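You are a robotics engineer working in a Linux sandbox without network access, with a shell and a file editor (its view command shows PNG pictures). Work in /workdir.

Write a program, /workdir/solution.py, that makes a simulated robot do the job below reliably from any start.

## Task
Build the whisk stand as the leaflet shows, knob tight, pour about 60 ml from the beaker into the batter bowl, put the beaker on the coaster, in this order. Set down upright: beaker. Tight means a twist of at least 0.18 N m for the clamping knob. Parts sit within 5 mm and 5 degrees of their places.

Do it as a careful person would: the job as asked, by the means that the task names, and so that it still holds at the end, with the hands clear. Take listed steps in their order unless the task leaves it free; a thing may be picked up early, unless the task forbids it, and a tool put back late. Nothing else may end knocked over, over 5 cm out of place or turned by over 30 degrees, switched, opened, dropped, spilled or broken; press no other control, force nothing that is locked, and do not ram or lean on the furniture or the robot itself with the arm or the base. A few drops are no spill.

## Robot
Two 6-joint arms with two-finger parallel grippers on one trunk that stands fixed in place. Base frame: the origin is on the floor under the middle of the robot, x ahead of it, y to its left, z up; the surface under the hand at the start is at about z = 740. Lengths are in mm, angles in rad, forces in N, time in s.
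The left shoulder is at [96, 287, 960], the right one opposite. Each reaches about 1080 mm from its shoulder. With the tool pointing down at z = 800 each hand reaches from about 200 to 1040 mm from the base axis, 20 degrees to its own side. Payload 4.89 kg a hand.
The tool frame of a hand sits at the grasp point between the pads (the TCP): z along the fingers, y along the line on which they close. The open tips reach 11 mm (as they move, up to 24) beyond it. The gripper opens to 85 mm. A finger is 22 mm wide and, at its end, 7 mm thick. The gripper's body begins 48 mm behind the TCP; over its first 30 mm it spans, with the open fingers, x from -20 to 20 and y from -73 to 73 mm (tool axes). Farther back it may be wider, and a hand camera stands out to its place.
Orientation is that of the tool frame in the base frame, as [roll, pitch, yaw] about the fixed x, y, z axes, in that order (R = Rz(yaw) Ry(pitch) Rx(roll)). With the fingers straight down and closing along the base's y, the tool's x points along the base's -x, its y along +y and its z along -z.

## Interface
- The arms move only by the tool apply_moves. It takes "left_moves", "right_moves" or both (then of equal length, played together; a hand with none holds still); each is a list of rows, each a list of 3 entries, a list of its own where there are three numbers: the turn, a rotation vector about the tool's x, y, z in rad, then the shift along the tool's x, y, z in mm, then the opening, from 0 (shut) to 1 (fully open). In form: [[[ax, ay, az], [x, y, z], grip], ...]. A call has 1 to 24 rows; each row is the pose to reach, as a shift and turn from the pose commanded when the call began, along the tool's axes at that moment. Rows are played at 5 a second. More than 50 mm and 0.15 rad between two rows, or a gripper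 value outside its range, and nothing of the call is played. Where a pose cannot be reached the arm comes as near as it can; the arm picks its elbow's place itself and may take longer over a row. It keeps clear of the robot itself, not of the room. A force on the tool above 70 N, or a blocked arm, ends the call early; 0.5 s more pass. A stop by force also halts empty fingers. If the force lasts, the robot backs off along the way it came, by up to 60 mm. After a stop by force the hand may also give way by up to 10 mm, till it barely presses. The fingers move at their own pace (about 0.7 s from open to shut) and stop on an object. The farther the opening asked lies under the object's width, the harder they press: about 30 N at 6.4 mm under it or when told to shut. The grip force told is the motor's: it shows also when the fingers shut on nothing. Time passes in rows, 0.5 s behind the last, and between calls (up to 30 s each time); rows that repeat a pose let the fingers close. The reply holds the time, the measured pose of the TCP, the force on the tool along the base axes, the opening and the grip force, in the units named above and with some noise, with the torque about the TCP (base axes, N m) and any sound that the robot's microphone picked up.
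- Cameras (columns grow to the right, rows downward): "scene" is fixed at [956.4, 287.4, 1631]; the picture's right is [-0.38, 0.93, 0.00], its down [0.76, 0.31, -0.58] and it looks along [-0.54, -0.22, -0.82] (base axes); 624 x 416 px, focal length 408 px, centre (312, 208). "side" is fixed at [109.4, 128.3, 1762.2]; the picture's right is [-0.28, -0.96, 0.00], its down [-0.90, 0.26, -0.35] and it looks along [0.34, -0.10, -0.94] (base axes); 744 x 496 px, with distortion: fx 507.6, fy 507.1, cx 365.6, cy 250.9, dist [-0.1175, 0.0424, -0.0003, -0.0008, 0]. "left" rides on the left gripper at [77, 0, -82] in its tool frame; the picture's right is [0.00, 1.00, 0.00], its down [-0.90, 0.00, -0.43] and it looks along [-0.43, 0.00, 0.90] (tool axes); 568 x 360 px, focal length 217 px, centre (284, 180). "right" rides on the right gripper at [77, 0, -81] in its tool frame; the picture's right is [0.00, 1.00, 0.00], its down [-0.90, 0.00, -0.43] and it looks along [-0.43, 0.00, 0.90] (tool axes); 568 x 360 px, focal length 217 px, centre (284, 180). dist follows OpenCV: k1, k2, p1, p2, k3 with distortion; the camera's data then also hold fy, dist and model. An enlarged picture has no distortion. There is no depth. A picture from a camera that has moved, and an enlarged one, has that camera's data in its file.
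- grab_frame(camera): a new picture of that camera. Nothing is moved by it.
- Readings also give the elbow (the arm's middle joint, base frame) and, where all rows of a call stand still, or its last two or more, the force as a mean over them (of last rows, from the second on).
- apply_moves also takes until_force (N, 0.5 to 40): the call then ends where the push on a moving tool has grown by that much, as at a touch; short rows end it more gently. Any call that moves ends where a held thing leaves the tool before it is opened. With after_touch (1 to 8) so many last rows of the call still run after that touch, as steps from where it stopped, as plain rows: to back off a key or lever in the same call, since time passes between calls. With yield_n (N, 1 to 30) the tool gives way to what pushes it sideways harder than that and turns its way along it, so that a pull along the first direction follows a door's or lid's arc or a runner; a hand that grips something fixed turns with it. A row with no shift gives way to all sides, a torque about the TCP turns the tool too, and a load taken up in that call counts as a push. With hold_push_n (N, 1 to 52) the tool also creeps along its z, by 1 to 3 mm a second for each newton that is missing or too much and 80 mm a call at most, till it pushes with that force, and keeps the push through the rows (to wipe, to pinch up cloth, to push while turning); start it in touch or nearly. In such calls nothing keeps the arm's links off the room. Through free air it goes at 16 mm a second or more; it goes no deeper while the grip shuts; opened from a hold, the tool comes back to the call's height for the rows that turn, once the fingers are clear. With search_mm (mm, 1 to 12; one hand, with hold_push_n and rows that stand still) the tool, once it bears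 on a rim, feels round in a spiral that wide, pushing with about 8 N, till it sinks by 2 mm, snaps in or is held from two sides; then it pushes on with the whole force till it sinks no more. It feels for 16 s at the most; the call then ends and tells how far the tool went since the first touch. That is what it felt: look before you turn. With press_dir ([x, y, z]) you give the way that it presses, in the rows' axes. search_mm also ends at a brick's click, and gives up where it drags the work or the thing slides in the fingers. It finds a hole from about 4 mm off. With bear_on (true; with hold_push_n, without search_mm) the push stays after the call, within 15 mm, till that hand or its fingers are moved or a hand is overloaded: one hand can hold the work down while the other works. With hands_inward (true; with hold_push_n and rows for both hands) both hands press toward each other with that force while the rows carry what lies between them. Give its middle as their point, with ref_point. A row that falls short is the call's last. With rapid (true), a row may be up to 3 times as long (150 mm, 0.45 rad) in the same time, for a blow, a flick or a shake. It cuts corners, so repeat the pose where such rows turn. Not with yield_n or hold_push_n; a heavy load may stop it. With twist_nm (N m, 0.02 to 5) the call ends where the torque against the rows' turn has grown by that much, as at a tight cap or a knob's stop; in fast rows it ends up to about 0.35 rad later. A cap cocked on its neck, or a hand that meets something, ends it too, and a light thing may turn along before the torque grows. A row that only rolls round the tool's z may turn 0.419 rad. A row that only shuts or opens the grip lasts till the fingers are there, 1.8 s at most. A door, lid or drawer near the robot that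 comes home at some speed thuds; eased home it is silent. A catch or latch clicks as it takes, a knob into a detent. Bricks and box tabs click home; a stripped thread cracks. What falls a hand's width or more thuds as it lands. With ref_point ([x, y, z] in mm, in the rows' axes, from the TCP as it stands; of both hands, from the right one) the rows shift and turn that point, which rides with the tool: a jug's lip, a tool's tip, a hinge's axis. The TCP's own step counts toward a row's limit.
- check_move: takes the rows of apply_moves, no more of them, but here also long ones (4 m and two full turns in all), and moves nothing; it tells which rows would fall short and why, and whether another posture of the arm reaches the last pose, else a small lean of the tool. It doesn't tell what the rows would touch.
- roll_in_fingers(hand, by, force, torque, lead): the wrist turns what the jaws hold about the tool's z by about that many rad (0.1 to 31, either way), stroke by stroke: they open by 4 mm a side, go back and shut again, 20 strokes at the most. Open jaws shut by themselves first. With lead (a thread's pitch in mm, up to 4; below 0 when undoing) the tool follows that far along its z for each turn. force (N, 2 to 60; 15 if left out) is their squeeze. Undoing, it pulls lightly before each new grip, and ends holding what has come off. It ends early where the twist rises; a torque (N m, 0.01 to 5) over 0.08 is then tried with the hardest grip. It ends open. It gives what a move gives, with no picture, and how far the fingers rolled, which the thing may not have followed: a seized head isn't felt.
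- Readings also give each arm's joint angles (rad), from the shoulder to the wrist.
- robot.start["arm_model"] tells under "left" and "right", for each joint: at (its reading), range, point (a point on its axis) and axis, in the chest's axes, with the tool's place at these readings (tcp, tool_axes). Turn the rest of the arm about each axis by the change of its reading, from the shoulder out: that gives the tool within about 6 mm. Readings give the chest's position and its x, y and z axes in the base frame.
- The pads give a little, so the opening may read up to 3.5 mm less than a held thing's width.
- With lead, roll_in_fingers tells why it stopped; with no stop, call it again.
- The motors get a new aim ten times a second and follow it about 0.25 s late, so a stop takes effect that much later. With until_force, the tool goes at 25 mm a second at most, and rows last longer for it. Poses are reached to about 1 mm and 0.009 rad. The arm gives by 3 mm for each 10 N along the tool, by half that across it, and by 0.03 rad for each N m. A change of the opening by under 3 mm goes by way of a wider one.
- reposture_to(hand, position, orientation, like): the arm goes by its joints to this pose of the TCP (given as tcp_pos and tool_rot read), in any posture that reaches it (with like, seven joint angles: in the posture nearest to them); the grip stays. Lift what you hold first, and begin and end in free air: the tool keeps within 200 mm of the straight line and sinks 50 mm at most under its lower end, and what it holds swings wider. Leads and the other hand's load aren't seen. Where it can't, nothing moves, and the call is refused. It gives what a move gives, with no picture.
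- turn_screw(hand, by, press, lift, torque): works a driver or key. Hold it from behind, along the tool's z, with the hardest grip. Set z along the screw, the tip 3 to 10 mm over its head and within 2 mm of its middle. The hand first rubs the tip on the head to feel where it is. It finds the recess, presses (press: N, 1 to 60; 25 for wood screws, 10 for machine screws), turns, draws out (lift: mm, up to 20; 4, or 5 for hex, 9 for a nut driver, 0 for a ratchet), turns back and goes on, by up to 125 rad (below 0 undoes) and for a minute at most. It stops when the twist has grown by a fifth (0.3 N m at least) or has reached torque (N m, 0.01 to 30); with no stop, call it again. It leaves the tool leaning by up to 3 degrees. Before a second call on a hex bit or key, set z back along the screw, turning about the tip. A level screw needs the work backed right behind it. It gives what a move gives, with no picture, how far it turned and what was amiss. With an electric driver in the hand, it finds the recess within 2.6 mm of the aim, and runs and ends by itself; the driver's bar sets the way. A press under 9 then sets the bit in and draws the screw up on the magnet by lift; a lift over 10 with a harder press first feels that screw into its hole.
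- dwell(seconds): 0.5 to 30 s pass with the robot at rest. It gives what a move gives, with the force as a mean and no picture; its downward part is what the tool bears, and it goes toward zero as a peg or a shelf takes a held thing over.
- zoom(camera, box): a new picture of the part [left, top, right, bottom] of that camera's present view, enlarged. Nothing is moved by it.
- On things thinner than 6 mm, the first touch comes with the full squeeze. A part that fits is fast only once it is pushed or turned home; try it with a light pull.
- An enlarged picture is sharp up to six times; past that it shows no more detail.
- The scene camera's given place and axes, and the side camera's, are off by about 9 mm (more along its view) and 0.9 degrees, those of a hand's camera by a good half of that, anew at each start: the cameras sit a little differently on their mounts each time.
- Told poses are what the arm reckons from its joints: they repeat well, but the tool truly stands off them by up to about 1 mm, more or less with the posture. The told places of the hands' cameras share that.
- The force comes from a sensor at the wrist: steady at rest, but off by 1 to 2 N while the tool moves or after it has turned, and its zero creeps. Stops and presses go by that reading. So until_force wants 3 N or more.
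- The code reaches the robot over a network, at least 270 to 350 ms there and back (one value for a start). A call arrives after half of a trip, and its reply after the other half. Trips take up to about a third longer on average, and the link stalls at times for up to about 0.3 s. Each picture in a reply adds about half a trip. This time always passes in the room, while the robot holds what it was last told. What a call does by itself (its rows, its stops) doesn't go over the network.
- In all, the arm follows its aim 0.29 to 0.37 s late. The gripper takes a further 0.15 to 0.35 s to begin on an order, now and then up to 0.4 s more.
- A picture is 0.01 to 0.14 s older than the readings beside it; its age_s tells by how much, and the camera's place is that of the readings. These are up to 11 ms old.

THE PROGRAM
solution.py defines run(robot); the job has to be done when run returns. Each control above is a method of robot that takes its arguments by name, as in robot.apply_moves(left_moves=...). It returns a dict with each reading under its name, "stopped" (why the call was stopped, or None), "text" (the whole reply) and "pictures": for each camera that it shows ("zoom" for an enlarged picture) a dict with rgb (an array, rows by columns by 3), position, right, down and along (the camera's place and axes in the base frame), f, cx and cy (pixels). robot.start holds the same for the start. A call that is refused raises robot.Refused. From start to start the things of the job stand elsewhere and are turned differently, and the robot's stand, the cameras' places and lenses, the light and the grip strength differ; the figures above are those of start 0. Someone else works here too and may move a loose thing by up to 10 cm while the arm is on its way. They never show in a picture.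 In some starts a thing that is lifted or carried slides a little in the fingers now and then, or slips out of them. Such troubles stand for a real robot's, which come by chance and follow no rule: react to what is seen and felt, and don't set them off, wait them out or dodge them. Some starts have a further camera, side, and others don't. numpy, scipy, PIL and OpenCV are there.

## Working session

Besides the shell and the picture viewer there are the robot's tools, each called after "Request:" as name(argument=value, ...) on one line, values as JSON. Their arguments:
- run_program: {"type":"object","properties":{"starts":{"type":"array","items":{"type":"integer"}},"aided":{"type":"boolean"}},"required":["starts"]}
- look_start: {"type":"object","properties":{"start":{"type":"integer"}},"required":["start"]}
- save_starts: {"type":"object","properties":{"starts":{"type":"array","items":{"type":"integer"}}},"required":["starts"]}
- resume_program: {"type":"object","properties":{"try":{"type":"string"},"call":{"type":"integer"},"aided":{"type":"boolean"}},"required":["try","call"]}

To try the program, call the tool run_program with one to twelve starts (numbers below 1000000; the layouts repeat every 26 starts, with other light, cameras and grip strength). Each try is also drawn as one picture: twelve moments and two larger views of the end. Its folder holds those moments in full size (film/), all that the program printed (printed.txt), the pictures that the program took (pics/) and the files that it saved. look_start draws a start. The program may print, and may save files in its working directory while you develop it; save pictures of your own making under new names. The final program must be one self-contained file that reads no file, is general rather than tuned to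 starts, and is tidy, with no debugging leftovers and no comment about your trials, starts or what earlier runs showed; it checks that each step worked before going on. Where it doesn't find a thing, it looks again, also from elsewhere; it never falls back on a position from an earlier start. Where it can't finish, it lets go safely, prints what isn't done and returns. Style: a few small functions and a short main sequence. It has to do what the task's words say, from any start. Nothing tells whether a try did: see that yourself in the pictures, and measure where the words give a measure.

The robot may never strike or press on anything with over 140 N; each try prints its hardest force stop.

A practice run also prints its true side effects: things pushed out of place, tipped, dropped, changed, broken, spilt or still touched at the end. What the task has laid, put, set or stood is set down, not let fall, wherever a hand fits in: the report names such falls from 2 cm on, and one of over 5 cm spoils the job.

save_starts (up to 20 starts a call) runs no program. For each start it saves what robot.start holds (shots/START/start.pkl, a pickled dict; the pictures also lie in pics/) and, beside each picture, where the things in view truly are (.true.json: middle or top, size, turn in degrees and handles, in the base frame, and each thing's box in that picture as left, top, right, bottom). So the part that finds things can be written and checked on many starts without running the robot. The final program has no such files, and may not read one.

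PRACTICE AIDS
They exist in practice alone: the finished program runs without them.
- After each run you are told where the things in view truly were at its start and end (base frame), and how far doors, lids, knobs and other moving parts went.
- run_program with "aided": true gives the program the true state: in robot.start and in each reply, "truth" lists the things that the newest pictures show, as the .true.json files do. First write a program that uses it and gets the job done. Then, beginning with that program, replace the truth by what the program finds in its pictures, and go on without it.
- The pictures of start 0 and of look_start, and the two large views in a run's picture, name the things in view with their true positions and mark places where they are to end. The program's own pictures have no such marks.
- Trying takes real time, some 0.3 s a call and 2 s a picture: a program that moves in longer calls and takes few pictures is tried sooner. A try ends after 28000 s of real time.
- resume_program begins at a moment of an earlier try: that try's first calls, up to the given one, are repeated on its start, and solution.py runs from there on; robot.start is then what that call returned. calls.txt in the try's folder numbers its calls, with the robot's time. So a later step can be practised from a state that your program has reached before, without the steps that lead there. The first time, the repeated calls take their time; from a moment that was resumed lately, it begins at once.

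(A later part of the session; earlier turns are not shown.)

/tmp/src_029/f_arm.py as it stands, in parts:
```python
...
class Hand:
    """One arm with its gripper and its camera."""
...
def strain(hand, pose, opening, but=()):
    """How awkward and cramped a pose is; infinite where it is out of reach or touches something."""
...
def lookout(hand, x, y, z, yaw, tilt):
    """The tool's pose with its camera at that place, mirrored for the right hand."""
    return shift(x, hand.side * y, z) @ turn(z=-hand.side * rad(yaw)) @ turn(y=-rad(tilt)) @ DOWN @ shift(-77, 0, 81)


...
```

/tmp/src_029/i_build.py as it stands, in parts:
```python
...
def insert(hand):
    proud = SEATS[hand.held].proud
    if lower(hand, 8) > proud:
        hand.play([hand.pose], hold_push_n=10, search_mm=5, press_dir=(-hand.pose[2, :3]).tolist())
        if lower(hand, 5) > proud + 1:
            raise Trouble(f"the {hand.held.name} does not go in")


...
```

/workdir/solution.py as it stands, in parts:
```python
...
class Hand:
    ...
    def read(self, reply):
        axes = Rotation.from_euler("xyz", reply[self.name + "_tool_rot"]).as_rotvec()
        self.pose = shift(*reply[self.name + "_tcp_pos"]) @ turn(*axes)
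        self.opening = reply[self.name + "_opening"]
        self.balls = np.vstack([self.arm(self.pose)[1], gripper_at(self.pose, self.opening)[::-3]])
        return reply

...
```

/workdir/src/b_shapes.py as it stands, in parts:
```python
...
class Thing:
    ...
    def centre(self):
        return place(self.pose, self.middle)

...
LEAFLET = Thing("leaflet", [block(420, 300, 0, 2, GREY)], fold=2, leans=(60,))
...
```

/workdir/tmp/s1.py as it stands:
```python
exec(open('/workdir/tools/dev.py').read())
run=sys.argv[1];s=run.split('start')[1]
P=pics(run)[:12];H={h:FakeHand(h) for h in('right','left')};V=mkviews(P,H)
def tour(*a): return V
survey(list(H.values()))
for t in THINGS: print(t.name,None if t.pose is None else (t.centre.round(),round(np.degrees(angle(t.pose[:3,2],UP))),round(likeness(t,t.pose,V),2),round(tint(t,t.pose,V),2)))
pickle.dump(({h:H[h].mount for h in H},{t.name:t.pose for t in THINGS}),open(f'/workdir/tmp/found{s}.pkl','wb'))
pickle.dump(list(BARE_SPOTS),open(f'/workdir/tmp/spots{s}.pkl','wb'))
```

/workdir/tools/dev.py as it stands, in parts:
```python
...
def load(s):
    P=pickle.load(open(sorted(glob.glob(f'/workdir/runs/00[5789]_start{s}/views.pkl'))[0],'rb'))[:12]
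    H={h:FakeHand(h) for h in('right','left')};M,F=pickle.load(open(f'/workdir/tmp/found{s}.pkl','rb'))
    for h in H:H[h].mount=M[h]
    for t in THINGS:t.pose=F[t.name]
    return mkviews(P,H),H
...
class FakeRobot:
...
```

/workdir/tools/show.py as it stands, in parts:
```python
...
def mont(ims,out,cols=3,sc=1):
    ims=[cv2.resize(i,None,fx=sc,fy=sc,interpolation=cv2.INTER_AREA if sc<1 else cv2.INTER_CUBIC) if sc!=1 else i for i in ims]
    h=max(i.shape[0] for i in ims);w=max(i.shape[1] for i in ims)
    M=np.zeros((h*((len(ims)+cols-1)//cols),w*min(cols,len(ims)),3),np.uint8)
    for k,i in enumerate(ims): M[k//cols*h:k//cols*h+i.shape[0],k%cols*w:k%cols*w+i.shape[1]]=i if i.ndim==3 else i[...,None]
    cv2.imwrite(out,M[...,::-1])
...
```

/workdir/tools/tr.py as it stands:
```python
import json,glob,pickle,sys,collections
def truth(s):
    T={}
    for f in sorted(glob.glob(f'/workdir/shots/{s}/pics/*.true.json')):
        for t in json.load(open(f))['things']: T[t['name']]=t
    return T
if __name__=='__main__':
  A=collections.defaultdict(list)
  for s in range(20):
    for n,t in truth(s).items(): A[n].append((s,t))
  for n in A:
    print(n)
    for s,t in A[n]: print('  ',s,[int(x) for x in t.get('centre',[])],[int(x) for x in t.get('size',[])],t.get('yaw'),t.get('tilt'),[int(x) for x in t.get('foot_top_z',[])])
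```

Request:
run_program(starts=[125,104,106,108,110,112,114,116,118,120])

```text
start 125: the program ran to its end; ended at 824 s after 250 calls; force stops 0; side effects: none; picture: runs/030_start125/film.png
truly, at the start (base frame, mm): whisk stand foot middle [811.0, 18.0, 774.0], turned -90.0 degrees; steel column middle [683.0, -293.0, 823.0], turned 19.0 degrees; batter bowl middle [831.0, 275.0, 786.0], turned -90.0 degrees; holder arm middle [655.0, 19.0, 758.0], turned -105.0 degrees; geared whisk middle [836.0, -328.0, 766.0], turned 180.0 degrees; clamping knob middle [659.0, -151.0, 797.0], turned 156.0 degrees; blender motor middle [639.0, -454.0, 765.0], turned -6.0 degrees; battery pack middle [869.0, -335.0, 770.0], turned 99.0 degrees; beaker middle [640.0, 387.0, 791.0], turned -70.0 degrees; coaster middle [609.0, 207.0, 752.0], turned -38.0 degrees; column rest middle [661.0, -190.0, 766.0], turned -90.0 degrees
truly, at the end (base frame, mm): whisk stand foot middle [811.0, 18.0, 774.0], turned -90.0 degrees; steel column middle [811.0, -69.0, 839.0], turned 0.0 degrees; batter bowl middle [810.0, 54.0, 802.0], turned -161.0 degrees; holder arm middle [811.0, -8.0, 892.0], turned -91.0 degrees; geared whisk middle [811.0, 40.0, 858.0], turned -41.0 degrees; clamping knob middle [811.0, -68.0, 916.0], turned 124.0 degrees; blender motor middle [811.0, 42.0, 980.0], turned 148.0 degrees; battery pack middle [811.0, 43.0, 1045.0], turned 66.0 degrees; beaker middle [633.0, 209.0, 799.0], turned -100.0 degrees; coaster middle [632.0, 207.0, 753.0], turned -37.0 degrees
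About 57 ml are poured.
Done.

start 104: the program did not end by itself; ended at 68 s after 27 calls; force stops 0; side effects: none; picture: runs/030_start104/film.png
truly, at the start (base frame, mm): whisk stand foot middle [558.0, 61.0, 774.0], turned -89.0 degrees; steel column middle [406.0, -58.0, 823.0], turned 108.0 degrees; batter bowl middle [590.0, 293.0, 787.0], turned -114.0 degrees; holder arm middle [418.0, 92.0, 758.0], turned -92.0 degrees; geared whisk middle [734.0, -56.0, 763.0], turned 178.0 degrees; clamping knob middle [412.0, -182.0, 797.0], turned -89.0 degrees; blender motor middle [418.0, -277.0, 804.0], turned -54.0 degrees; battery pack middle [534.0, -321.0, 767.0], turned -155.0 degrees; beaker middle [386.0, 346.0, 791.0], turned 73.0 degrees; coaster middle [415.0, 237.0, 753.0], turned -89.0 degrees; tea towel middle [685.0, 547.0, 761.0], its own corners [[803.0, 566.0, 741.0], [676.0, 620.0, 741.0], [618.0, 479.0, 741.0], [644.0, 436.0, 741.0]], 22% lying open; whisk holder middle [595.0, -121.0, 813.0], turned -89.0 degrees; column rest middle [411.0, -149.0, 766.0], turned -89.0 degrees; whisk stand leaflet middle [833.0, 222.0, 873.0], turned -84.0 degrees; yellow backdrop board middle [518.0, 63.0, 744.0], turned -89.0 degrees
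truly, at the end (base frame, mm): whisk stand foot middle [558.0, 61.0, 774.0], turned -89.0 degrees; steel column middle [406.0, -58.0, 823.0], turned 108.0 degrees; batter bowl middle [590.0, 293.0, 787.0], turned -114.0 degrees; holder arm middle [418.0, 92.0, 758.0], turned -92.0 degrees; geared whisk middle [734.0, -56.0, 763.0], turned 178.0 degrees; clamping knob middle [412.0, -182.0, 797.0], turned -89.0 degrees; blender motor middle [418.0, -277.0, 804.0], turned -54.0 degrees; battery pack middle [534.0, -321.0, 767.0], turned -155.0 degrees; beaker middle [386.0, 346.0, 791.0], turned 73.0 degrees; coaster middle [415.0, 237.0, 753.0], turned -89.0 degrees; yellow backdrop board middle [518.0, 63.0, 744.0], turned -89.0 degrees

start 106: the program ran to its end; ended at 854 s after 260 calls; force stops 0; side effects: none; picture: runs/030_start106/film.png
truly, at the start (base frame, mm): whisk stand foot middle [463.0, 57.0, 774.0], turned -89.0 degrees; steel column middle [405.0, -302.0, 823.0], turned 23.0 degrees; batter bowl middle [476.0, 315.0, 786.0], turned -89.0 degrees; holder arm middle [293.0, 8.0, 758.0], turned -84.0 degrees; geared whisk middle [303.0, -171.0, 815.0], turned 25.0 degrees; clamping knob middle [318.0, -187.0, 797.0], turned -89.0 degrees; blender motor middle [430.0, -230.0, 804.0], turned -137.0 degrees; battery pack middle [584.0, -114.0, 770.0], turned 17.0 degrees; beaker middle [349.0, 307.0, 791.0], turned 81.0 degrees; coaster middle [298.0, 209.0, 752.0], turned -90.0 degrees; whisk holder middle [503.0, -125.0, 813.0], turned -89.0 degrees; whisk stand leaflet middle [726.0, 183.0, 873.0], turned -94.0 degrees
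truly, at the end (base frame, mm): whisk stand foot middle [463.0, 57.0, 774.0], turned -89.0 degrees; steel column middle [465.0, -30.0, 839.0], turned -89.0 degrees; batter bowl middle [461.0, 92.0, 802.0], turned -91.0 degrees; holder arm middle [464.0, 31.0, 892.0], turned -89.0 degrees; geared whisk middle [463.0, 77.0, 857.0], turned -47.0 degrees; clamping knob middle [465.0, -28.0, 916.0], turned -174.0 degrees; blender motor middle [463.0, 80.0, 979.0], turned 136.0 degrees; battery pack middle [463.0, 81.0, 1045.0], turned 13.0 degrees; beaker middle [297.0, 208.0, 799.0], turned 81.0 degrees; coaster middle [298.0, 209.0, 752.0], turned -90.0 degrees; tea towel middle [585.0, 547.0, 761.0], its own corners [[703.0, 567.0, 741.0], [576.0, 621.0, 741.0], [518.0, 480.0, 741.0], [544.0, 437.0, 740.0]], 22% lying open
About 62 ml are poured.
Done.

start 108: the program ran to its end; ended at 850 s after 252 calls; force stops 0; side effects: none; picture: runs/030_start108/film.png
truly, at the start (base frame, mm): whisk stand foot middle [623.0, 115.0, 774.0], turned 171.0 degrees; steel column middle [530.0, -129.0, 823.0], turned 73.0 degrees; batter bowl middle [626.0, 368.0, 786.0], turned -5.0 degrees; holder arm middle [436.0, 125.0, 758.0], turned 94.0 degrees; geared whisk middle [753.0, -76.0, 766.0], turned -104.0 degrees; clamping knob middle [467.0, -138.0, 796.0], turned -90.0 degrees; blender motor middle [369.0, -57.0, 796.0], turned 180.0 degrees; battery pack middle [625.0, -280.0, 766.0], turned 155.0 degrees; beaker middle [448.0, 456.0, 791.0], turned 2.0 degrees; coaster middle [440.0, 353.0, 752.0], turned 166.0 degrees; tea towel middle [735.0, 597.0, 762.0], its own corners [[853.0, 616.0, 741.0], [726.0, 670.0, 741.0], [668.0, 529.0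, 741.0], [693.0, 489.0, 742.0]], 22% lying open; column rest middle [467.0, -105.0, 766.0], turned -90.0 degrees
truly, at the end (base frame, mm): whisk stand foot middle [623.0, 115.0, 774.0], turned 171.0 degrees; steel column middle [538.0, 129.0, 839.0], turned 81.0 degrees; batter bowl middle [661.0, 108.0, 802.0], turned -14.0 degrees; holder arm middle [598.0, 119.0, 892.0], turned 171.0 degrees; geared whisk middle [644.0, 112.0, 857.0], turned -56.0 degrees; clamping knob middle [539.0, 128.0, 916.0], turned -42.0 degrees; blender motor middle [646.0, 111.0, 979.0], turned -11.0 degrees; battery pack middle [647.0, 111.0, 1045.0], turned -125.0 degrees; beaker middle [440.0, 352.0, 799.0], turned -29.0 degrees; coaster middle [440.0, 353.0, 752.0], turned 166.0 degrees
About 57 ml are poured.
Done.

start 110: the program ran to its end; ended at 825 s after 250 calls; force stops 0; side effects: none; picture: runs/030_start110/film.png
truly, at the start (base frame, mm): whisk stand foot middle [510.0, -55.0, 774.0], turned -92.0 degrees; steel column middle [523.0, -518.0, 753.0], turned 77.0 degrees; batter bowl middle [537.0, 202.0, 786.0], turned -92.0 degrees; holder arm middle [353.0, -45.0, 758.0], turned -59.0 degrees; geared whisk middle [492.0, -231.0, 832.0], turned -106.0 degrees; clamping knob middle [365.0, -277.0, 796.0], turned 119.0 degrees; blender motor middle [383.0, -492.0, 765.0], turned -177.0 degrees; battery pack middle [272.0, -331.0, 761.0], turned -111.0 degrees; beaker middle [361.0, 227.0, 791.0], turned 76.0 degrees; coaster middle [337.0, 119.0, 752.0], turned -153.0 degrees; whisk holder middle [540.0, -238.0, 813.0], turned -92.0 degrees; whisk stand leaflet middle [774.0, 96.0, 873.0], turned -84.0 degrees
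truly, at the end (base frame, mm): whisk stand foot middle [510.0, -55.0, 774.0], turned -92.0 degrees; steel column middle [508.0, -141.0, 839.0], turned 88.0 degrees; batter bowl middle [511.0, -17.0, 802.0], turned -30.0 degrees; holder arm middle [509.0, -80.0, 892.0], turned -92.0 degrees; geared whisk middle [510.0, -33.0, 857.0], turned -72.0 degrees; clamping knob middle [508.0, -140.0, 916.0], turned -65.0 degrees; blender motor middle [510.0, -31.0, 979.0], turned -59.0 degrees; battery pack middle [510.0, -30.0, 1045.0], turned -126.0 degrees; beaker middle [335.0, 116.0, 799.0], turned 48.0 degrees; coaster middle [338.0, 119.0, 752.0], turned -153.0 degrees
About 58 ml are poured.
Done.

start 112: the program ran to its end; ended at 802 s after 252 calls; force stops 0; side effects: none; picture: runs/030_start112/film.png
truly, at the start (base frame, mm): whisk stand foot middle [511.0, -82.0, 774.0], turned -90.0 degrees; steel column middle [314.0, -237.0, 823.0], turned -124.0 degrees; batter bowl middle [531.0, 175.0, 786.0], turned -90.0 degrees; holder arm middle [349.0, -114.0, 758.0], turned 107.0 degrees; geared whisk middle [700.0, -194.0, 764.0], turned -88.0 degrees; clamping knob middle [361.0, -323.0, 797.0], turned -90.0 degrees; blender motor middle [443.0, -442.0, 804.0], turned -148.0 degrees; battery pack middle [648.0, -400.0, 766.0], turned 70.0 degrees; beaker middle [365.0, 287.0, 791.0], turned 98.0 degrees; coaster middle [341.0, 49.0, 752.0], turned 3.0 degrees; whisk holder middle [546.0, -265.0, 813.0], turned -90.0 degrees; column rest middle [361.0, -290.0, 766.0], turned -90.0 degrees; tea towel middle [635.0, 397.0, 761.0], its own corners [[753.0, 417.0, 741.0], [626.0, 471.0, 741.0], [568.0, 330.0, 741.0], [594.0,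 286.0, 740.0]], 22% lying open; whisk stand leaflet middle [779.0, 100.0, 873.0], turned -91.0 degrees; yellow backdrop board middle [471.0, -80.0, 744.0], turned -90.0 degrees
truly, at the end (base frame, mm): whisk stand foot middle [511.0, -82.0, 774.0], turned -90.0 degrees; steel column middle [511.0, -169.0, 839.0], turned 0.0 degrees; batter bowl middle [511.0, -44.0, 802.0], turned -91.0 degrees; holder arm middle [511.0, -108.0, 892.0], turned -90.0 degrees; geared whisk middle [511.0, -60.0, 857.0], turned 102.0 degrees; clamping knob middle [511.0, -167.0, 916.0], turned 125.0 degrees; blender motor middle [511.0, -58.0, 980.0], turned -53.0 degrees; battery pack middle [511.0, -57.0, 1045.0], turned -160.0 degrees; beaker middle [340.0, 49.0, 799.0], turned -141.0 degrees; coaster middle [341.0, 49.0, 752.0], turned 3.0 degrees
About 60 ml are poured.
Done.

start 114: the program ran to its end; ended at 974 s after 291 calls; force stops 0; side effects: none; picture: runs/030_start114/film.png
truly, at the start (base frame, mm): whisk stand foot middle [494.0, 26.0, 774.0], turned 88.0 degrees; steel column middle [450.0, -134.0, 823.0], turned 162.0 degrees; batter bowl middle [538.0, 251.0, 786.0], turned -91.0 degrees; holder arm middle [370.0, 9.0, 758.0], turned -91.0 degrees; geared whisk middle [842.0, -426.0, 763.0], turned -142.0 degrees; clamping knob middle [376.0, -234.0, 796.0], turned -83.0 degrees; blender motor middle [497.0, -328.0, 804.0], turned 134.0 degrees; battery pack middle [284.0, -136.0, 761.0], turned 45.0 degrees; beaker middle [287.0, 61.0, 783.0], turned 95.0 degrees; coaster middle [308.0, 160.0, 751.0], turned 148.0 degrees; whisk holder middle [547.0, -189.0, 813.0], turned -91.0 degrees; whisk stand leaflet middle [775.0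, 191.0, 873.0], turned -87.0 degrees
truly, at the end (base frame, mm): whisk stand foot middle [494.0, 26.0, 774.0], turned 88.0 degrees; steel column middle [498.0, 113.0, 839.0], turned -92.0 degrees; batter bowl middle [495.0, -11.0, 802.0], turned -154.0 degrees; holder arm middle [495.0, 52.0, 892.0], turned 87.0 degrees; geared whisk middle [493.0, 4.0, 857.0], turned -87.0 degrees; clamping knob middle [498.0, 111.0, 916.0], turned -176.0 degrees; blender motor middle [493.0, 2.0, 979.0], turned 167.0 degrees; battery pack middle [493.0, 1.0, 1045.0], turned -77.0 degrees; beaker middle [339.0, 158.0, 799.0], turned 65.0 degrees; coaster middle [338.0, 159.0, 752.0], turned 146.0 degrees
Trouble: the knob was missed.
About 55 ml are poured.
Done.

start 116: the program ran to its end; ended at 1200 s after 326 calls; force stops 0; side effects: none; picture: runs/030_start116/film.png
truly, at the start (base frame, mm): whisk stand foot middle [611.0, 18.0, 774.0], turned -90.0 degrees; steel column middle [380.0, -51.0, 815.0], turned 21.0 degrees; batter bowl middle [612.0, 227.0, 786.0], turned 5.0 degrees; holder arm middle [476.0, -20.0, 758.0], turned 95.0 degrees; geared whisk middle [1023.0, -171.0, 763.0], turned 84.0 degrees; clamping knob middle [461.0, -223.0, 797.0], turned -90.0 degrees; blender motor middle [659.0, -393.0, 796.0], turned 54.0 degrees; battery pack middle [566.0, -245.0, 770.0], turned 7.0 degrees; beaker middle [528.0, 354.0, 791.0], turned 20.0 degrees; coaster middle [471.0, 195.0, 753.0], turned -90.0 degrees; whisk holder middle [646.0, -165.0, 813.0], turned -90.0 degrees; column rest middle [461.0, -190.0, 766.0], turned -90.0 degrees
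truly, at the end (base frame, mm): whisk stand foot middle [611.0, 19.0, 774.0], turned -90.0 degrees; steel column middle [611.0, -69.0, 839.0], turned 1.0 degrees; batter bowl middle [609.0, 55.0, 802.0], turned 155.0 degrees; holder arm middle [610.0, -9.0, 893.0], turned -89.0 degrees; geared whisk middle [989.0, -28.0, 762.0], turned -28.0 degrees; clamping knob middle [611.0, -69.0, 916.0], turned -61.0 degrees; blender motor middle [659.0, -393.0, 796.0], turned 54.0 degrees; battery pack middle [566.0, -244.0, 770.0], turned 8.0 degrees; beaker middle [526.0, 354.0, 791.0], turned 20.0 degrees; coaster middle [470.0, 195.0, 752.0], turned -90.0 degrees
Trouble: the whisk slipped out.
Trouble: the whisk is not to be seen.
Trouble: the whisk is not to be seen.
Trouble: the whisk is not to be seen.
Trouble: the whisk is not to be seen.
Trouble: the whisk is not to be seen.
Trouble: the whisk is not to be seen.
Trouble: the whisk is not to be seen.
Not done: fit the whisk, fit the motor, fit the battery, lay the coaster flat, pour, put the beaker on the coaster

start 118: the program ran to its end; ended at 956 s after 296 calls; force stops 0; side effects: none; picture: runs/030_start118/film.png
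truly, at the start (base frame, mm): whisk stand foot middle [511.0, 117.0, 775.0], turned -90.0 degrees; steel column middle [408.0, -336.0, 753.0], turned -91.0 degrees; batter bowl middle [531.0, 375.0, 787.0], turned -90.0 degrees; holder arm middle [329.0, 75.0, 758.0], turned -115.0 degrees; geared whisk middle [534.0, -104.0, 771.0], turned -133.0 degrees; clamping knob middle [376.0, -110.0, 797.0], turned -5.0 degrees; blender motor middle [447.0, -176.0, 804.0], turned -59.0 degrees; battery pack middle [647.0, -201.0, 766.0], turned 167.0 degrees; beaker middle [357.0, 448.0, 792.0], turned 150.0 degrees; coaster middle [338.0, 248.0, 753.0], turned 132.0 degrees; whisk holder middle [546.0, -65.0, 813.0], turned -90.0 degrees; column rest middle [361.0, -90.0, 766.0], turned -90.0 degrees
truly, at the end (base frame, mm): whisk stand foot middle [511.0, 118.0, 774.0], turned -90.0 degrees; steel column middle [510.0, 31.0, 839.0], turned 0.0 degrees; batter bowl middle [510.0, 156.0, 802.0], turned -153.0 degrees; holder arm middle [512.0, 92.0, 892.0], turned -91.0 degrees; geared whisk middle [512.0, 140.0, 857.0], turned -9.0 degrees; clamping knob middle [510.0, 33.0, 916.0], turned -60.0 degrees; blender motor middle [512.0, 142.0, 980.0], turned -115.0 degrees; battery pack middle [512.0, 143.0, 1045.0], turned -177.0 degrees; beaker middle [337.0, 247.0, 799.0], turned 118.0 degrees; coaster middle [338.0, 248.0, 752.0], turned 132.0 degrees
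Trouble: the column does not go in.
Trouble: the motor slipped out.
About 58 ml are poured.
Done.

start 120: the program ran to its end; ended at 916 s after 281 calls; force stops 0; side effects: none; picture: runs/030_start120/film.png
truly, at the start (base frame, mm): whisk stand foot middle [561.0, 117.0, 774.0], turned -90.0 degrees; steel column middle [520.0, -281.0, 815.0], turned 76.0 degrees; batter bowl middle [581.0, 375.0, 786.0], turned -90.0 degrees; holder arm middle [408.0, 149.0, 758.0], turned 90.0 degrees; geared whisk middle [513.0, -233.0, 823.0], turned 47.0 degrees; clamping knob middle [411.0, -123.0, 797.0], turned -90.0 degrees; blender motor middle [753.0, -29.0, 765.0], turned -79.0 degrees; battery pack middle [506.0, -91.0, 770.0], turned -9.0 degrees; beaker middle [412.0, 457.0, 791.0], turned 46.0 degrees; coaster middle [389.0, 320.0, 752.0], turned 100.0 degrees; whisk holder middle [596.0, -65.0, 813.0], turned -90.0 degrees; column rest middle [411.0, -90.0, 766.0], turned -90.0 degrees; tea towel middle [685.0, 597.0, 761.0], its own corners [[803.0, 616.0, 741.0], [676.0, 670.0, 741.0], [618.0, 530.0, 741.0], [645.0, 486.0, 740.0]], 22% lying open; yellow backdrop board middle [521.0, 120.0, 744.0], turned -90.0 degrees
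truly, at the end (base frame, mm): whisk stand foot middle [561.0, 118.0, 774.0], turned -90.0 degrees; steel column middle [561.0, 32.0, 839.0], turned -90.0 degrees; batter bowl middle [560.0, 155.0, 802.0], turned -2.0 degrees; holder arm middle [561.0, 92.0, 892.0], turned -90.0 degrees; geared whisk middle [561.0, 140.0, 857.0], turned -162.0 degrees; clamping knob middle [561.0, 33.0, 916.0], turned 129.0 degrees; blender motor middle [561.0, 142.0, 979.0], turned -48.0 degrees; battery pack middle [561.0, 143.0, 1045.0], turned -105.0 degrees; beaker middle [388.0, 321.0, 799.0], turned 15.0 degrees; coaster middle [389.0, 320.0, 752.0], turned 100.0 degrees
Trouble: the whisk slid in the fingers.
About 56 ml are poured.
Done.
```

```bash
cd /workdir; ls runs/030_start104 runs/030_start104/pics | head -60; cat runs/030_start104/printed.txt; tail -8 runs/030_start104/calls.txt | cut -c1-300; free -m; dmesg 2>/dev/null | tail
```

```text
runs/030_start104:
calls.txt
film
film.png
pics
printed.txt
solution.py

runs/030_start104/pics:
000_left.json
000_left.png
000_right.json
000_right.png
000_scene.json
000_scene.png
000_side.json
000_side.png
004_right.json
004_right.png
006_right.json
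006_right.png
009_right.json
009_right.png
012_right.json
012_right.png
015_right.json
015_right.png
018_right.json
018_right.png
023_left.json
023_left.png
026_left.json
026_left.png
028_left.json
028_left.png
031_left.json
031_left.png
034_left.json
034_left.png
037_left.json
037_left.png
20 50.7 s apply_moves
21 51.1 s grab_frame
22 56.8 s apply_moves
23 57.2 s grab_frame
24 62.3 s apply_moves
25 62.6 s grab_frame
26 67.6 s apply_moves
27 67.9 s grab_frame
               total        used        free      shared  buff/cache   available
Mem:            3984         314        3593          13         313        3669
Swap:              0           0           0
```

View /workdir/runs/030_start116/film.png

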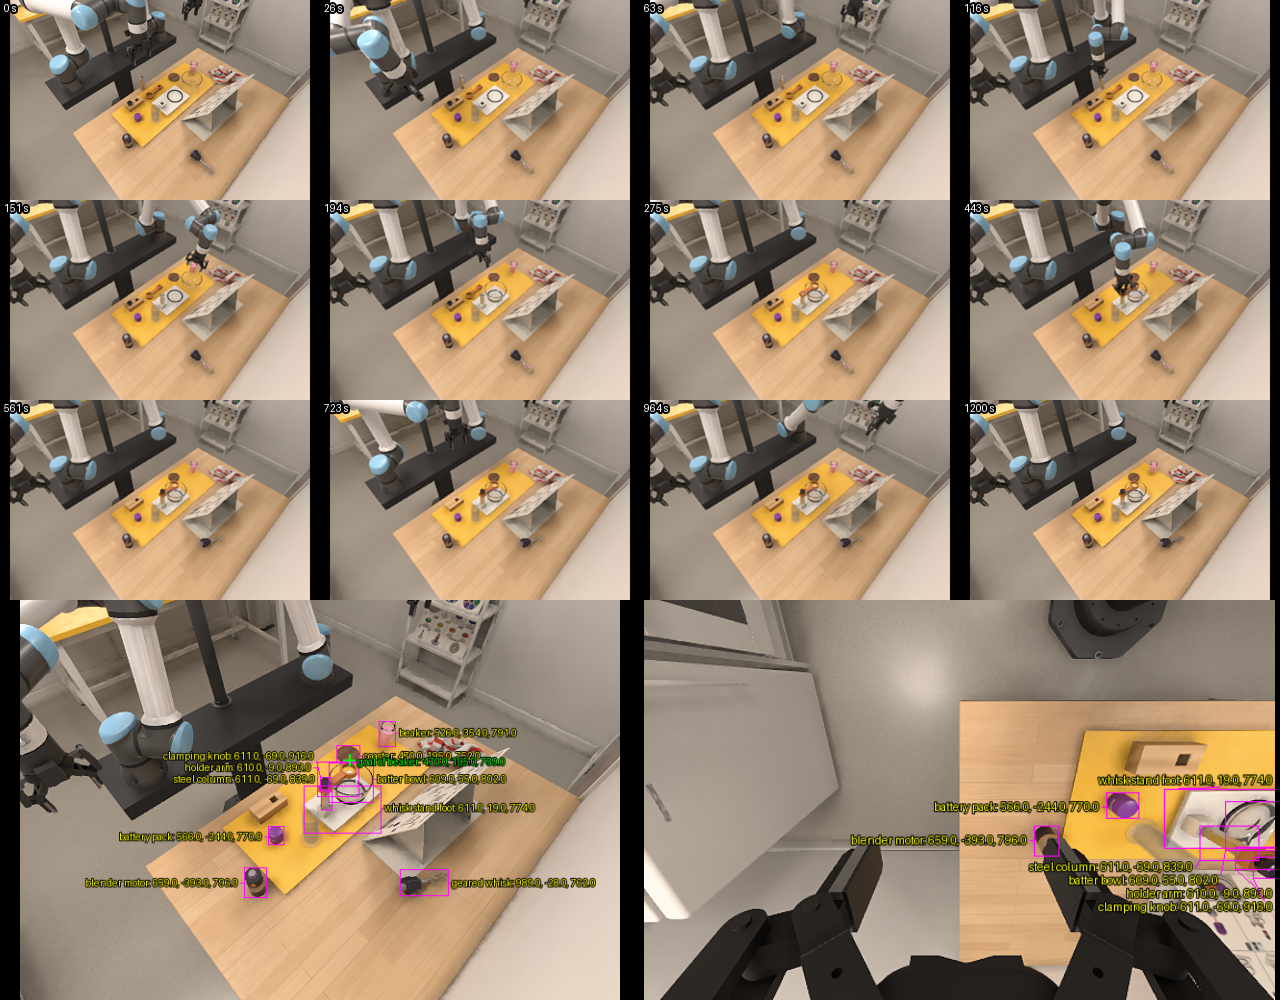

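```bash
cd /workdir && cat > tmp/s2.py <<'E'
import resource,time,faulthandler
faulthandler.enable()
t00=time.time()
exec(open('/workdir/tmp/s1.py').read())
print('time',time.time()-t00,'maxrss MB',resource.getrusage(resource.RUSAGE_SELF).ru_maxrss/1024)
E
python3 tmp/s2.py 030_start104; ls -la --time-style=full-iso runs/030_start104 runs/030_start104/pics | head -20; for s in 125 104 106 108 110 112 114 116 118 120; do stat -c '%y %n' runs/030_start$s/solution.py runs/030_start$s/printed.txt; done
```

```text
board (array([517.,  62., 744.]), 0, np.float64(0.74), 1)
foot (array([557.,  59., 774.]), 0, np.float64(0.69), 1)
leaflet (array([813., 217., 875.]), 60, np.float64(0.8), 1)
coaster (array([414., 236., 752.]), 2, np.float64(0.76), 1)
column rest (array([ 411., -150.,  766.]), 0, np.float64(0.61), 1)
bowl (array([591., 292., 786.]), 0, np.float64(0.7), 1)
beaker (array([386., 345., 792.]), 0, np.float64(0.53), 1)
battery (array([ 533., -322.,  766.]), 14, np.float64(0.6), np.float64(0.68))
holder arm (array([417.,  90., 759.]), 0, np.float64(0.58), np.float64(0.96))
motor (array([ 418., -279.,  805.]), 0, np.float64(0.7), np.float64(0.67))
whisk (array([733., -56., 762.]), 85, np.float64(0.38), 1)
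knob (array([ 412., -183.,  797.]), 3, np.float64(0.6), np.float64(0.84))
column (array([406., -59., 823.]), 0, np.float64(0.52), 1)
whisk holder (array([ 598., -123.,  814.]), 0, np.float64(0.29), 1)
time 101.86769723892212 maxrss MB 495.765625
runs/030_start104:
total 1728
drwxr-xr-x  4 agent agent    4096 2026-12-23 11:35:27.266010221 +0000 .
drwxr-xr-x 84 agent agent    4096 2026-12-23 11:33:09.366016414 +0000 ..
-rw-r--r--  1 agent agent     570 1970-01-01 00:00:00.000000000 +0000 calls.txt
drwxr-xr-x  2 agent agent    4096 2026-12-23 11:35:26.886010238 +0000 film
-rw-r--r--  1 agent agent 1678565 1970-01-01 00:00:00.000000000 +0000 film.png
drwxr-xr-x  2 agent agent    4096 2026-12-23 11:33:42.364605801 +0000 pics
-rw-r--r--  1 agent agent       0 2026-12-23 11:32:21.652374663 +0000 printed.txt
-rw-r--r--  1 agent agent   68923 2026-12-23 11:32:21.081531025 +0000 solution.py

runs/030_start104/pics:
total 5228
drwxr-xr-x 2 agent agent   4096 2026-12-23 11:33:42.364605801 +0000 .
drwxr-xr-x 4 agent agent   4096 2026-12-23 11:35:27.266010221 +0000 ..
-rw-r--r-- 1 agent agent    194 1970-01-01 00:00:00.000000000 +0000 000_left.json
-rw-r--r-- 1 agent agent 313232 1970-01-01 00:00:00.000000000 +0000 000_left.png
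-rw-r--r-- 1 agent agent    195 1970-01-01 00:00:00.000000000 +0000 000_right.json
-rw-r--r-- 1 agent agent 290002 1970-01-01 00:00:00.000000000 +0000 000_right.png
-rw-r--r-- 1 agent agent    195 1970-01-01 00:00:00.000000000 +0000 000_scene.json
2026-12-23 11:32:42.341886223 +0000 runs/030_start125/solution.py
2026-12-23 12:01:46.797939286 +0000 runs/030_start125/printed.txt
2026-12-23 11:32:21.081531025 +0000 runs/030_start104/solution.py
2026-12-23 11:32:21.652374663 +0000 runs/030_start104/printed.txt
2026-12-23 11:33:09.370846716 +0000 runs/030_start106/solution.py
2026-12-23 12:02:59.314220354 +0000 runs/030_start106/printed.txt
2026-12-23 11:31:07.067718553 +0000 runs/030_start108/solution.py
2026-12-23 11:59:51.477944465 +0000 runs/030_start108/printed.txt
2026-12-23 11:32:00.731678738 +0000 runs/030_start110/solution.py
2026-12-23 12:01:24.441940290 +0000 runs/030_start110/printed.txt
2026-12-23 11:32:07.955404461 +0000 runs/030_start112/solution.py
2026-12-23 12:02:15.805937983 +0000 runs/030_start112/printed.txt
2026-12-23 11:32:52.291930173 +0000 runs/030_start114/solution.py
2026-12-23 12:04:44.665931298 +0000 runs/030_start114/printed.txt
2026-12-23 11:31:07.788490631 +0000 runs/030_start116/solution.py
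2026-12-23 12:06:09.526073243 +0000 runs/030_start116/printed.txt
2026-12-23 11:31:06.595116667 +0000 runs/030_start118/solution.py
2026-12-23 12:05:19.297929743 +0000 runs/030_start118/printed.txt
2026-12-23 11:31:05.796601685 +0000 runs/030_start120/solution.py
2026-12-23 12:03:42.509934089 +0000 runs/030_start120/printed.txt
```

```bash
cd /workdir && ls runs/030_start116/film; awk '{print $1,$2,$4}' runs/030_start116/calls.txt | sed -n '118,175p' | tr '\n' ';'; ls runs/030_start116/pics | grep png | tr '\n' ' ' | cut -c1-3000; cat tools/show.py
```

```text
00_0s.png
01_26s.png
02_63s.png
03_116s.png
04_151s.png
05_194s.png
06_275s.png
07_443s.png
08_561s.png
09_723s.png
10_964s.png
11_1200s.png
118 310.3 zoom;119 313.2 apply_moves;120 315.2 apply_moves;121 378.9 roll_in_fingers;122 442.9 roll_in_fingers;123 479.0 roll_in_fingers;124 480.5 apply_moves;125 482.2 apply_moves;126 485.3 apply_moves;127 485.6 zoom;128 488.1 apply_moves;129 488.4 zoom;130 495.2 apply_moves;131 497.6 apply_moves;132 503.4 apply_moves;133 504.7 apply_moves;134 505.0 zoom;135 508.1 apply_moves;136 508.4 zoom;137 512.7 apply_moves;138 513.0 zoom;139 517.3 apply_moves;140 519.7 apply_moves;141 521.9 apply_moves;142 522.2 zoom;143 527.0 apply_moves;144 531.8 apply_moves;145 532.2 grab_frame;146 536.5 apply_moves;147 536.8 grab_frame;148 540.1 apply_moves;149 540.4 grab_frame;150 546.1 apply_moves;151 546.4 grab_frame;152 551.4 apply_moves;153 551.8 grab_frame;154 556.7 apply_moves;155 557.0 grab_frame;156 561.1 apply_moves;157 566.8 apply_moves;158 568.1 apply_moves;159 568.5 grab_frame;160 572.7 apply_moves;161 573.1 grab_frame;162 576.4 apply_moves;163 576.7 grab_frame;164 582.4 apply_moves;165 582.7 grab_frame;166 587.9 apply_moves;167 588.1 grab_frame;168 593.1 apply_moves;169 593.4 grab_frame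;170 627.5 apply_moves;171 627.8 grab_frame;172 632.1 apply_moves;173 632.4 grab_frame;174 635.7 apply_moves;175 636.1 grab_frame;000_left.png 000_right.png 000_scene.png 000_side.png 004_right.png 006_right.png 009_right.png 012_right.png 015_right.png 018_right.png 023_left.png 026_left.png 028_left.png 031_left.png 034_left.png 037_left.png 040_zoom.png 042_zoom.png 045_zoom.png 050_zoom.png 053_zoom.png 054_zoom.png 056_zoom.png 064_zoom.png 066_zoom.png 069_zoom.png 071_zoom.png 073_zoom.png 078_zoom.png 082_zoom.png 083_zoom.png 085_zoom.png 092_zoom.png 094_zoom.png 101_zoom.png 103_zoom.png 105_zoom.png 110_zoom.png 114_zoom.png 115_zoom.png 117_zoom.png 124_zoom.png 126_zoom.png 131_zoom.png 133_zoom.png 136_zoom.png 140_zoom.png 142_zoom.png 143_zoom.png 146_zoom.png 158_zoom.png 160_zoom.png 166_zoom.png 168_zoom.png 170_zoom.png 174_zoom.png 178_right.png 180_right.png 182_right.png 184_right.png 186_right.png 188_right.png 193_left.png 195_left.png 197_left.png 199_left.png 201_left.png 204_left.png 207_left.png 209_left.png 211_left.png 213_left.png 215_left.png 217_left.png 222_right.png 224_right.png 226_right.png 228_right.png 230_right.png 232_right.png 235_right.png 237_right.png 239_right.png 241_right.png 243_right.png 245_right.png 249_left.png 252_left.png 254_left.png 256_left.png 258_left.png 260_left.png 263_left.png 265_left.png 267_left.png 269_left.png 271_left.png 273_left.png 277_right.png 279_right.png 282_right.png 284_right.png 286_right.png 288_right.png 291_right.png 293_right.png 295_right.png 297_right.png 299_right.png 301_right.png 305_left.png 307_left.png 309_left.png 312_left.png 314_left.png 316_left.png 318_left.png 320_left.png 323_left.png 325_left.png 327_left.png 329_left.png 333_right.png 335_right.png 337_right.png 339_right.png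 341_right.png 343_right.png 346_right.png 348_right.png 350_right.png 352_right.png 354_right.png 356_right.png 360_left.png 362_left.png 364_left.png 366_left.png 368_left.png 371_left.png 
import pickle,sys,numpy as np,cv2
def mont(ims,out,cols=3,sc=1):
    ims=[cv2.resize(i,None,fx=sc,fy=sc,interpolation=cv2.INTER_AREA if sc<1 else cv2.INTER_CUBIC) if sc!=1 else i for i in ims]
    h=max(i.shape[0] for i in ims);w=max(i.shape[1] for i in ims)
    M=np.zeros((h*((len(ims)+cols-1)//cols),w*min(cols,len(ims)),3),np.uint8)
    for k,i in enumerate(ims): M[k//cols*h:k//cols*h+i.shape[0],k%cols*w:k%cols*w+i.shape[1]]=i if i.ndim==3 else i[...,None]
    cv2.imwrite(out,M[...,::-1])
if __name__=='__main__':
    V=pickle.load(open(sys.argv[1],'rb'))
    ims=[]
    for t in sys.argv[3:]:
      for k,v in enumerate(V):
        if v['tag']==t or str(k)==t:
            i=v['rgb'].copy();cv2.putText(i,str(k),(3,14),0,.5,(0,255,0));ims.append(i)
    mont(ims,sys.argv[2])
```

```bash
cd /workdir
python3 - <<'E'
import sys;sys.path.insert(0,'tools')
from show import mont
import cv2
R='runs/030_start116/'
f=['film/07_443s.png','film/08_561s.png','pics/174_zoom.png','pics/180_right.png','pics/182_right.png','pics/184_right.png','pics/197_left.png','pics/199_left.png','pics/000_side.png']
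mont([cv2.resize(cv2.imread(R+x)[...,::-1],(600,390)) for x in f],'tmp/a.png')
E
```

```text
(no output)
```

View /workdir/tmp/a.png

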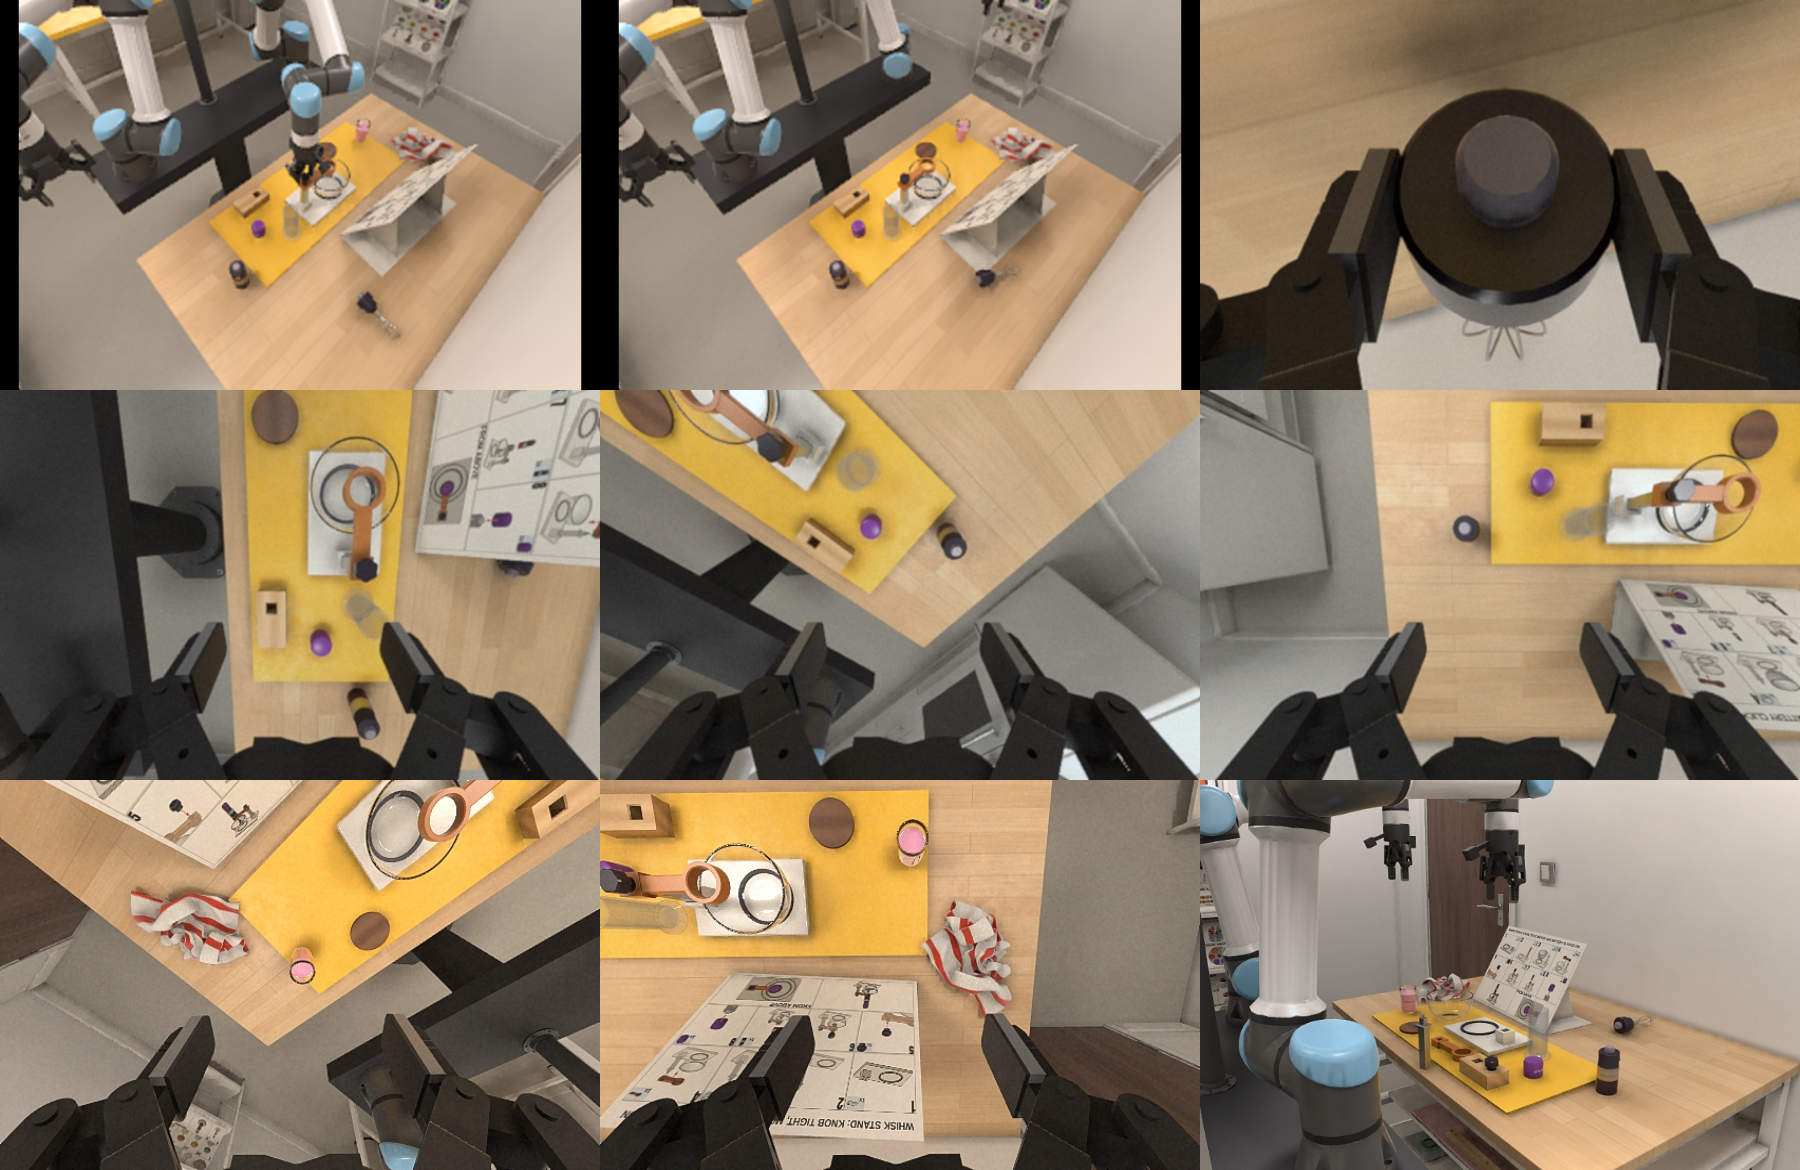

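```bash
cd /workdir && (python3 tmp/s1.py 030_start116 > tmp/o1.txt &) ; cat > tmp/f1.py <<'E'
exec(open('/workdir/tools/dev.py').read())
st=pickle.load(open('/workdir/shots/0/start.pkl','rb'))
hands=[Hand(FakeRobot(st),n) for n in('right','left')];hands[0].other,hands[1].other=hands[::-1]
for f in sorted(glob.glob('tmp/found*.pkl')):
    M,F=pickle.load(open(f,'rb'))
    if F.get('leaflet') is not None:
        LEAFLET.pose=F['leaflet'];print(f[9:-4],LEAFLET.centre.round(),end='; ')
LEAFLET.pose=None;print()
for z in (1100,1200):
  for yaw,tilt in((90,0),(120,-15),(135,-25),(135,-40),(-90,-15),(-120,-25),(-135,-40)):
    print(z,yaw,tilt,[(y,max([x for x in range(500,1400,10) if strain(hands[0],lookout(hands[0],x,y,z,yaw,tilt),85)<np.inf],default=0)) for y in(-200,0,200,400,600)])
E
python3 tmp/f1.py
```

```text
0 [813. 218. 876.]; 1 [765. 150. 876.]; 10 [755. 188. 876.]; 104 [813. 217. 875.]; 11 [691. 187. 875.]; 12 [850. 153. 875.]; 13 [697. 189. 876.]; 16 [808. 290. 876.]; 17 [862. 153. 876.]; 18 [838. 124. 875.]; 19 [759.  86. 876.]; 2 [706. 182. 876.]; 20 [706.  98. 876.]; 21 [1059.  177.  875.]; 22 [746. 289. 876.]; 23 [801. 130. 876.]; 24 [693. 184. 876.]; 25 [708.  84. 876.]; 3 [746. 117. 877.]; 4 [864. 282. 876.]; 6 [754.  93. 876.]; 7 [808. 175. 876.]; 9 [800. 248. 876.]; 
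1100 90 0 [(-200, 560), (0, 760), (200, 870), (400, 910), (600, 910)]
1100 120 -15 [(-200, 600), (0, 810), (200, 930), (400, 980), (600, 990)]
1100 135 -25 [(-200, 660), (0, 870), (200, 980), (400, 1030), (600, 1030)]
1100 135 -40 [(-200, 670), (0, 890), (200, 1000), (400, 1050), (600, 1050)]
1100 -90 -15 [(-200, 770), (0, 870), (200, 920), (400, 920), (600, 870)]
1100 -120 -25 [(-200, 850), (0, 960), (200, 1000), (400, 1000), (600, 950)]
1100 -135 -40 [(-200, 900), (0, 1000), (200, 1050), (400, 1060), (600, 1020)]
1200 90 0 [(-200, 0), (0, 700), (200, 810), (400, 860), (600, 860)]
1200 120 -15 [(-200, 510), (0, 760), (200, 880), (400, 940), (600, 950)]
1200 135 -25 [(-200, 590), (0, 820), (200, 940), (400, 990), (600, 1000)]
1200 135 -40 [(-200, 610), (0, 850), (200, 970), (400, 1020), (600, 1030)]
1200 -90 -15 [(-200, 720), (0, 830), (200, 880), (400, 870), (600, 820)]
1200 -120 -25 [(-200, 810), (0, 920), (200, 970), (400, 960), (600, 910)]
1200 -135 -40 [(-200, 860), (0, 980), (200, 1030), (400, 1030), (600, 980)]
```

Request:
save_starts(starts=[116])

```text
shots/116: start.pkl, pics/000_scene.true.json, pics/000_right.true.json, pics/000_left.true.json, pics/000_side.true.json
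```

```bash
cd /workdir && python3 - <<'E'
import sys,glob;sys.path.insert(0,'tools')
from show import mont
import cv2
I=[]
for s in range(26):
    f=glob.glob(f'shots/{s}/pics/000_scene.png')+glob.glob(f'runs/*_start{s}/pics/000_scene.png')
    i=cv2.resize(cv2.imread(f[0])[...,::-1],(330,220),interpolation=cv2.INTER_AREA);cv2.putText(i,str(s),(3,18),0,.6,(0,255,0),2);I.append(i)
mont(I,'tmp/a.png',cols=6)
E
cat tmp/o1.txt
```

```text
board (array([571.,  20., 744.]), 0, np.float64(0.74), 1)
foot (array([611.,  17., 774.]), 0, np.float64(0.71), 1)
leaflet (array([853., 152., 876.]), 60, np.float64(0.81), 1)
coaster (array([471., 195., 752.]), 2, np.float64(0.81), 1)
column rest (array([ 462., -191.,  766.]), 0, np.float64(0.7), np.float64(0.96))
bowl (array([612., 227., 786.]), 0, np.float64(0.8), 1)
beaker (array([528., 353., 791.]), 0, np.float64(0.57), np.float64(0.85))
battery (array([ 567., -245.,  770.]), 0, np.float64(0.68), np.float64(0.65))
holder arm (array([476., -20., 759.]), 0, np.float64(0.63), 1)
motor (array([ 660., -394.,  797.]), 0, np.float64(0.71), np.float64(0.83))
whisk (array([1023., -171.,  762.]), 84, np.float64(0.53), np.float64(0.99))
knob (array([ 462., -223.,  797.]), 2, np.float64(0.65), np.float64(0.82))
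column (array([381., -52., 815.]), 0, np.float64(0.6), 1)
whisk holder (array([ 649., -167.,  815.]), 0, np.float64(0.31), 1)
```

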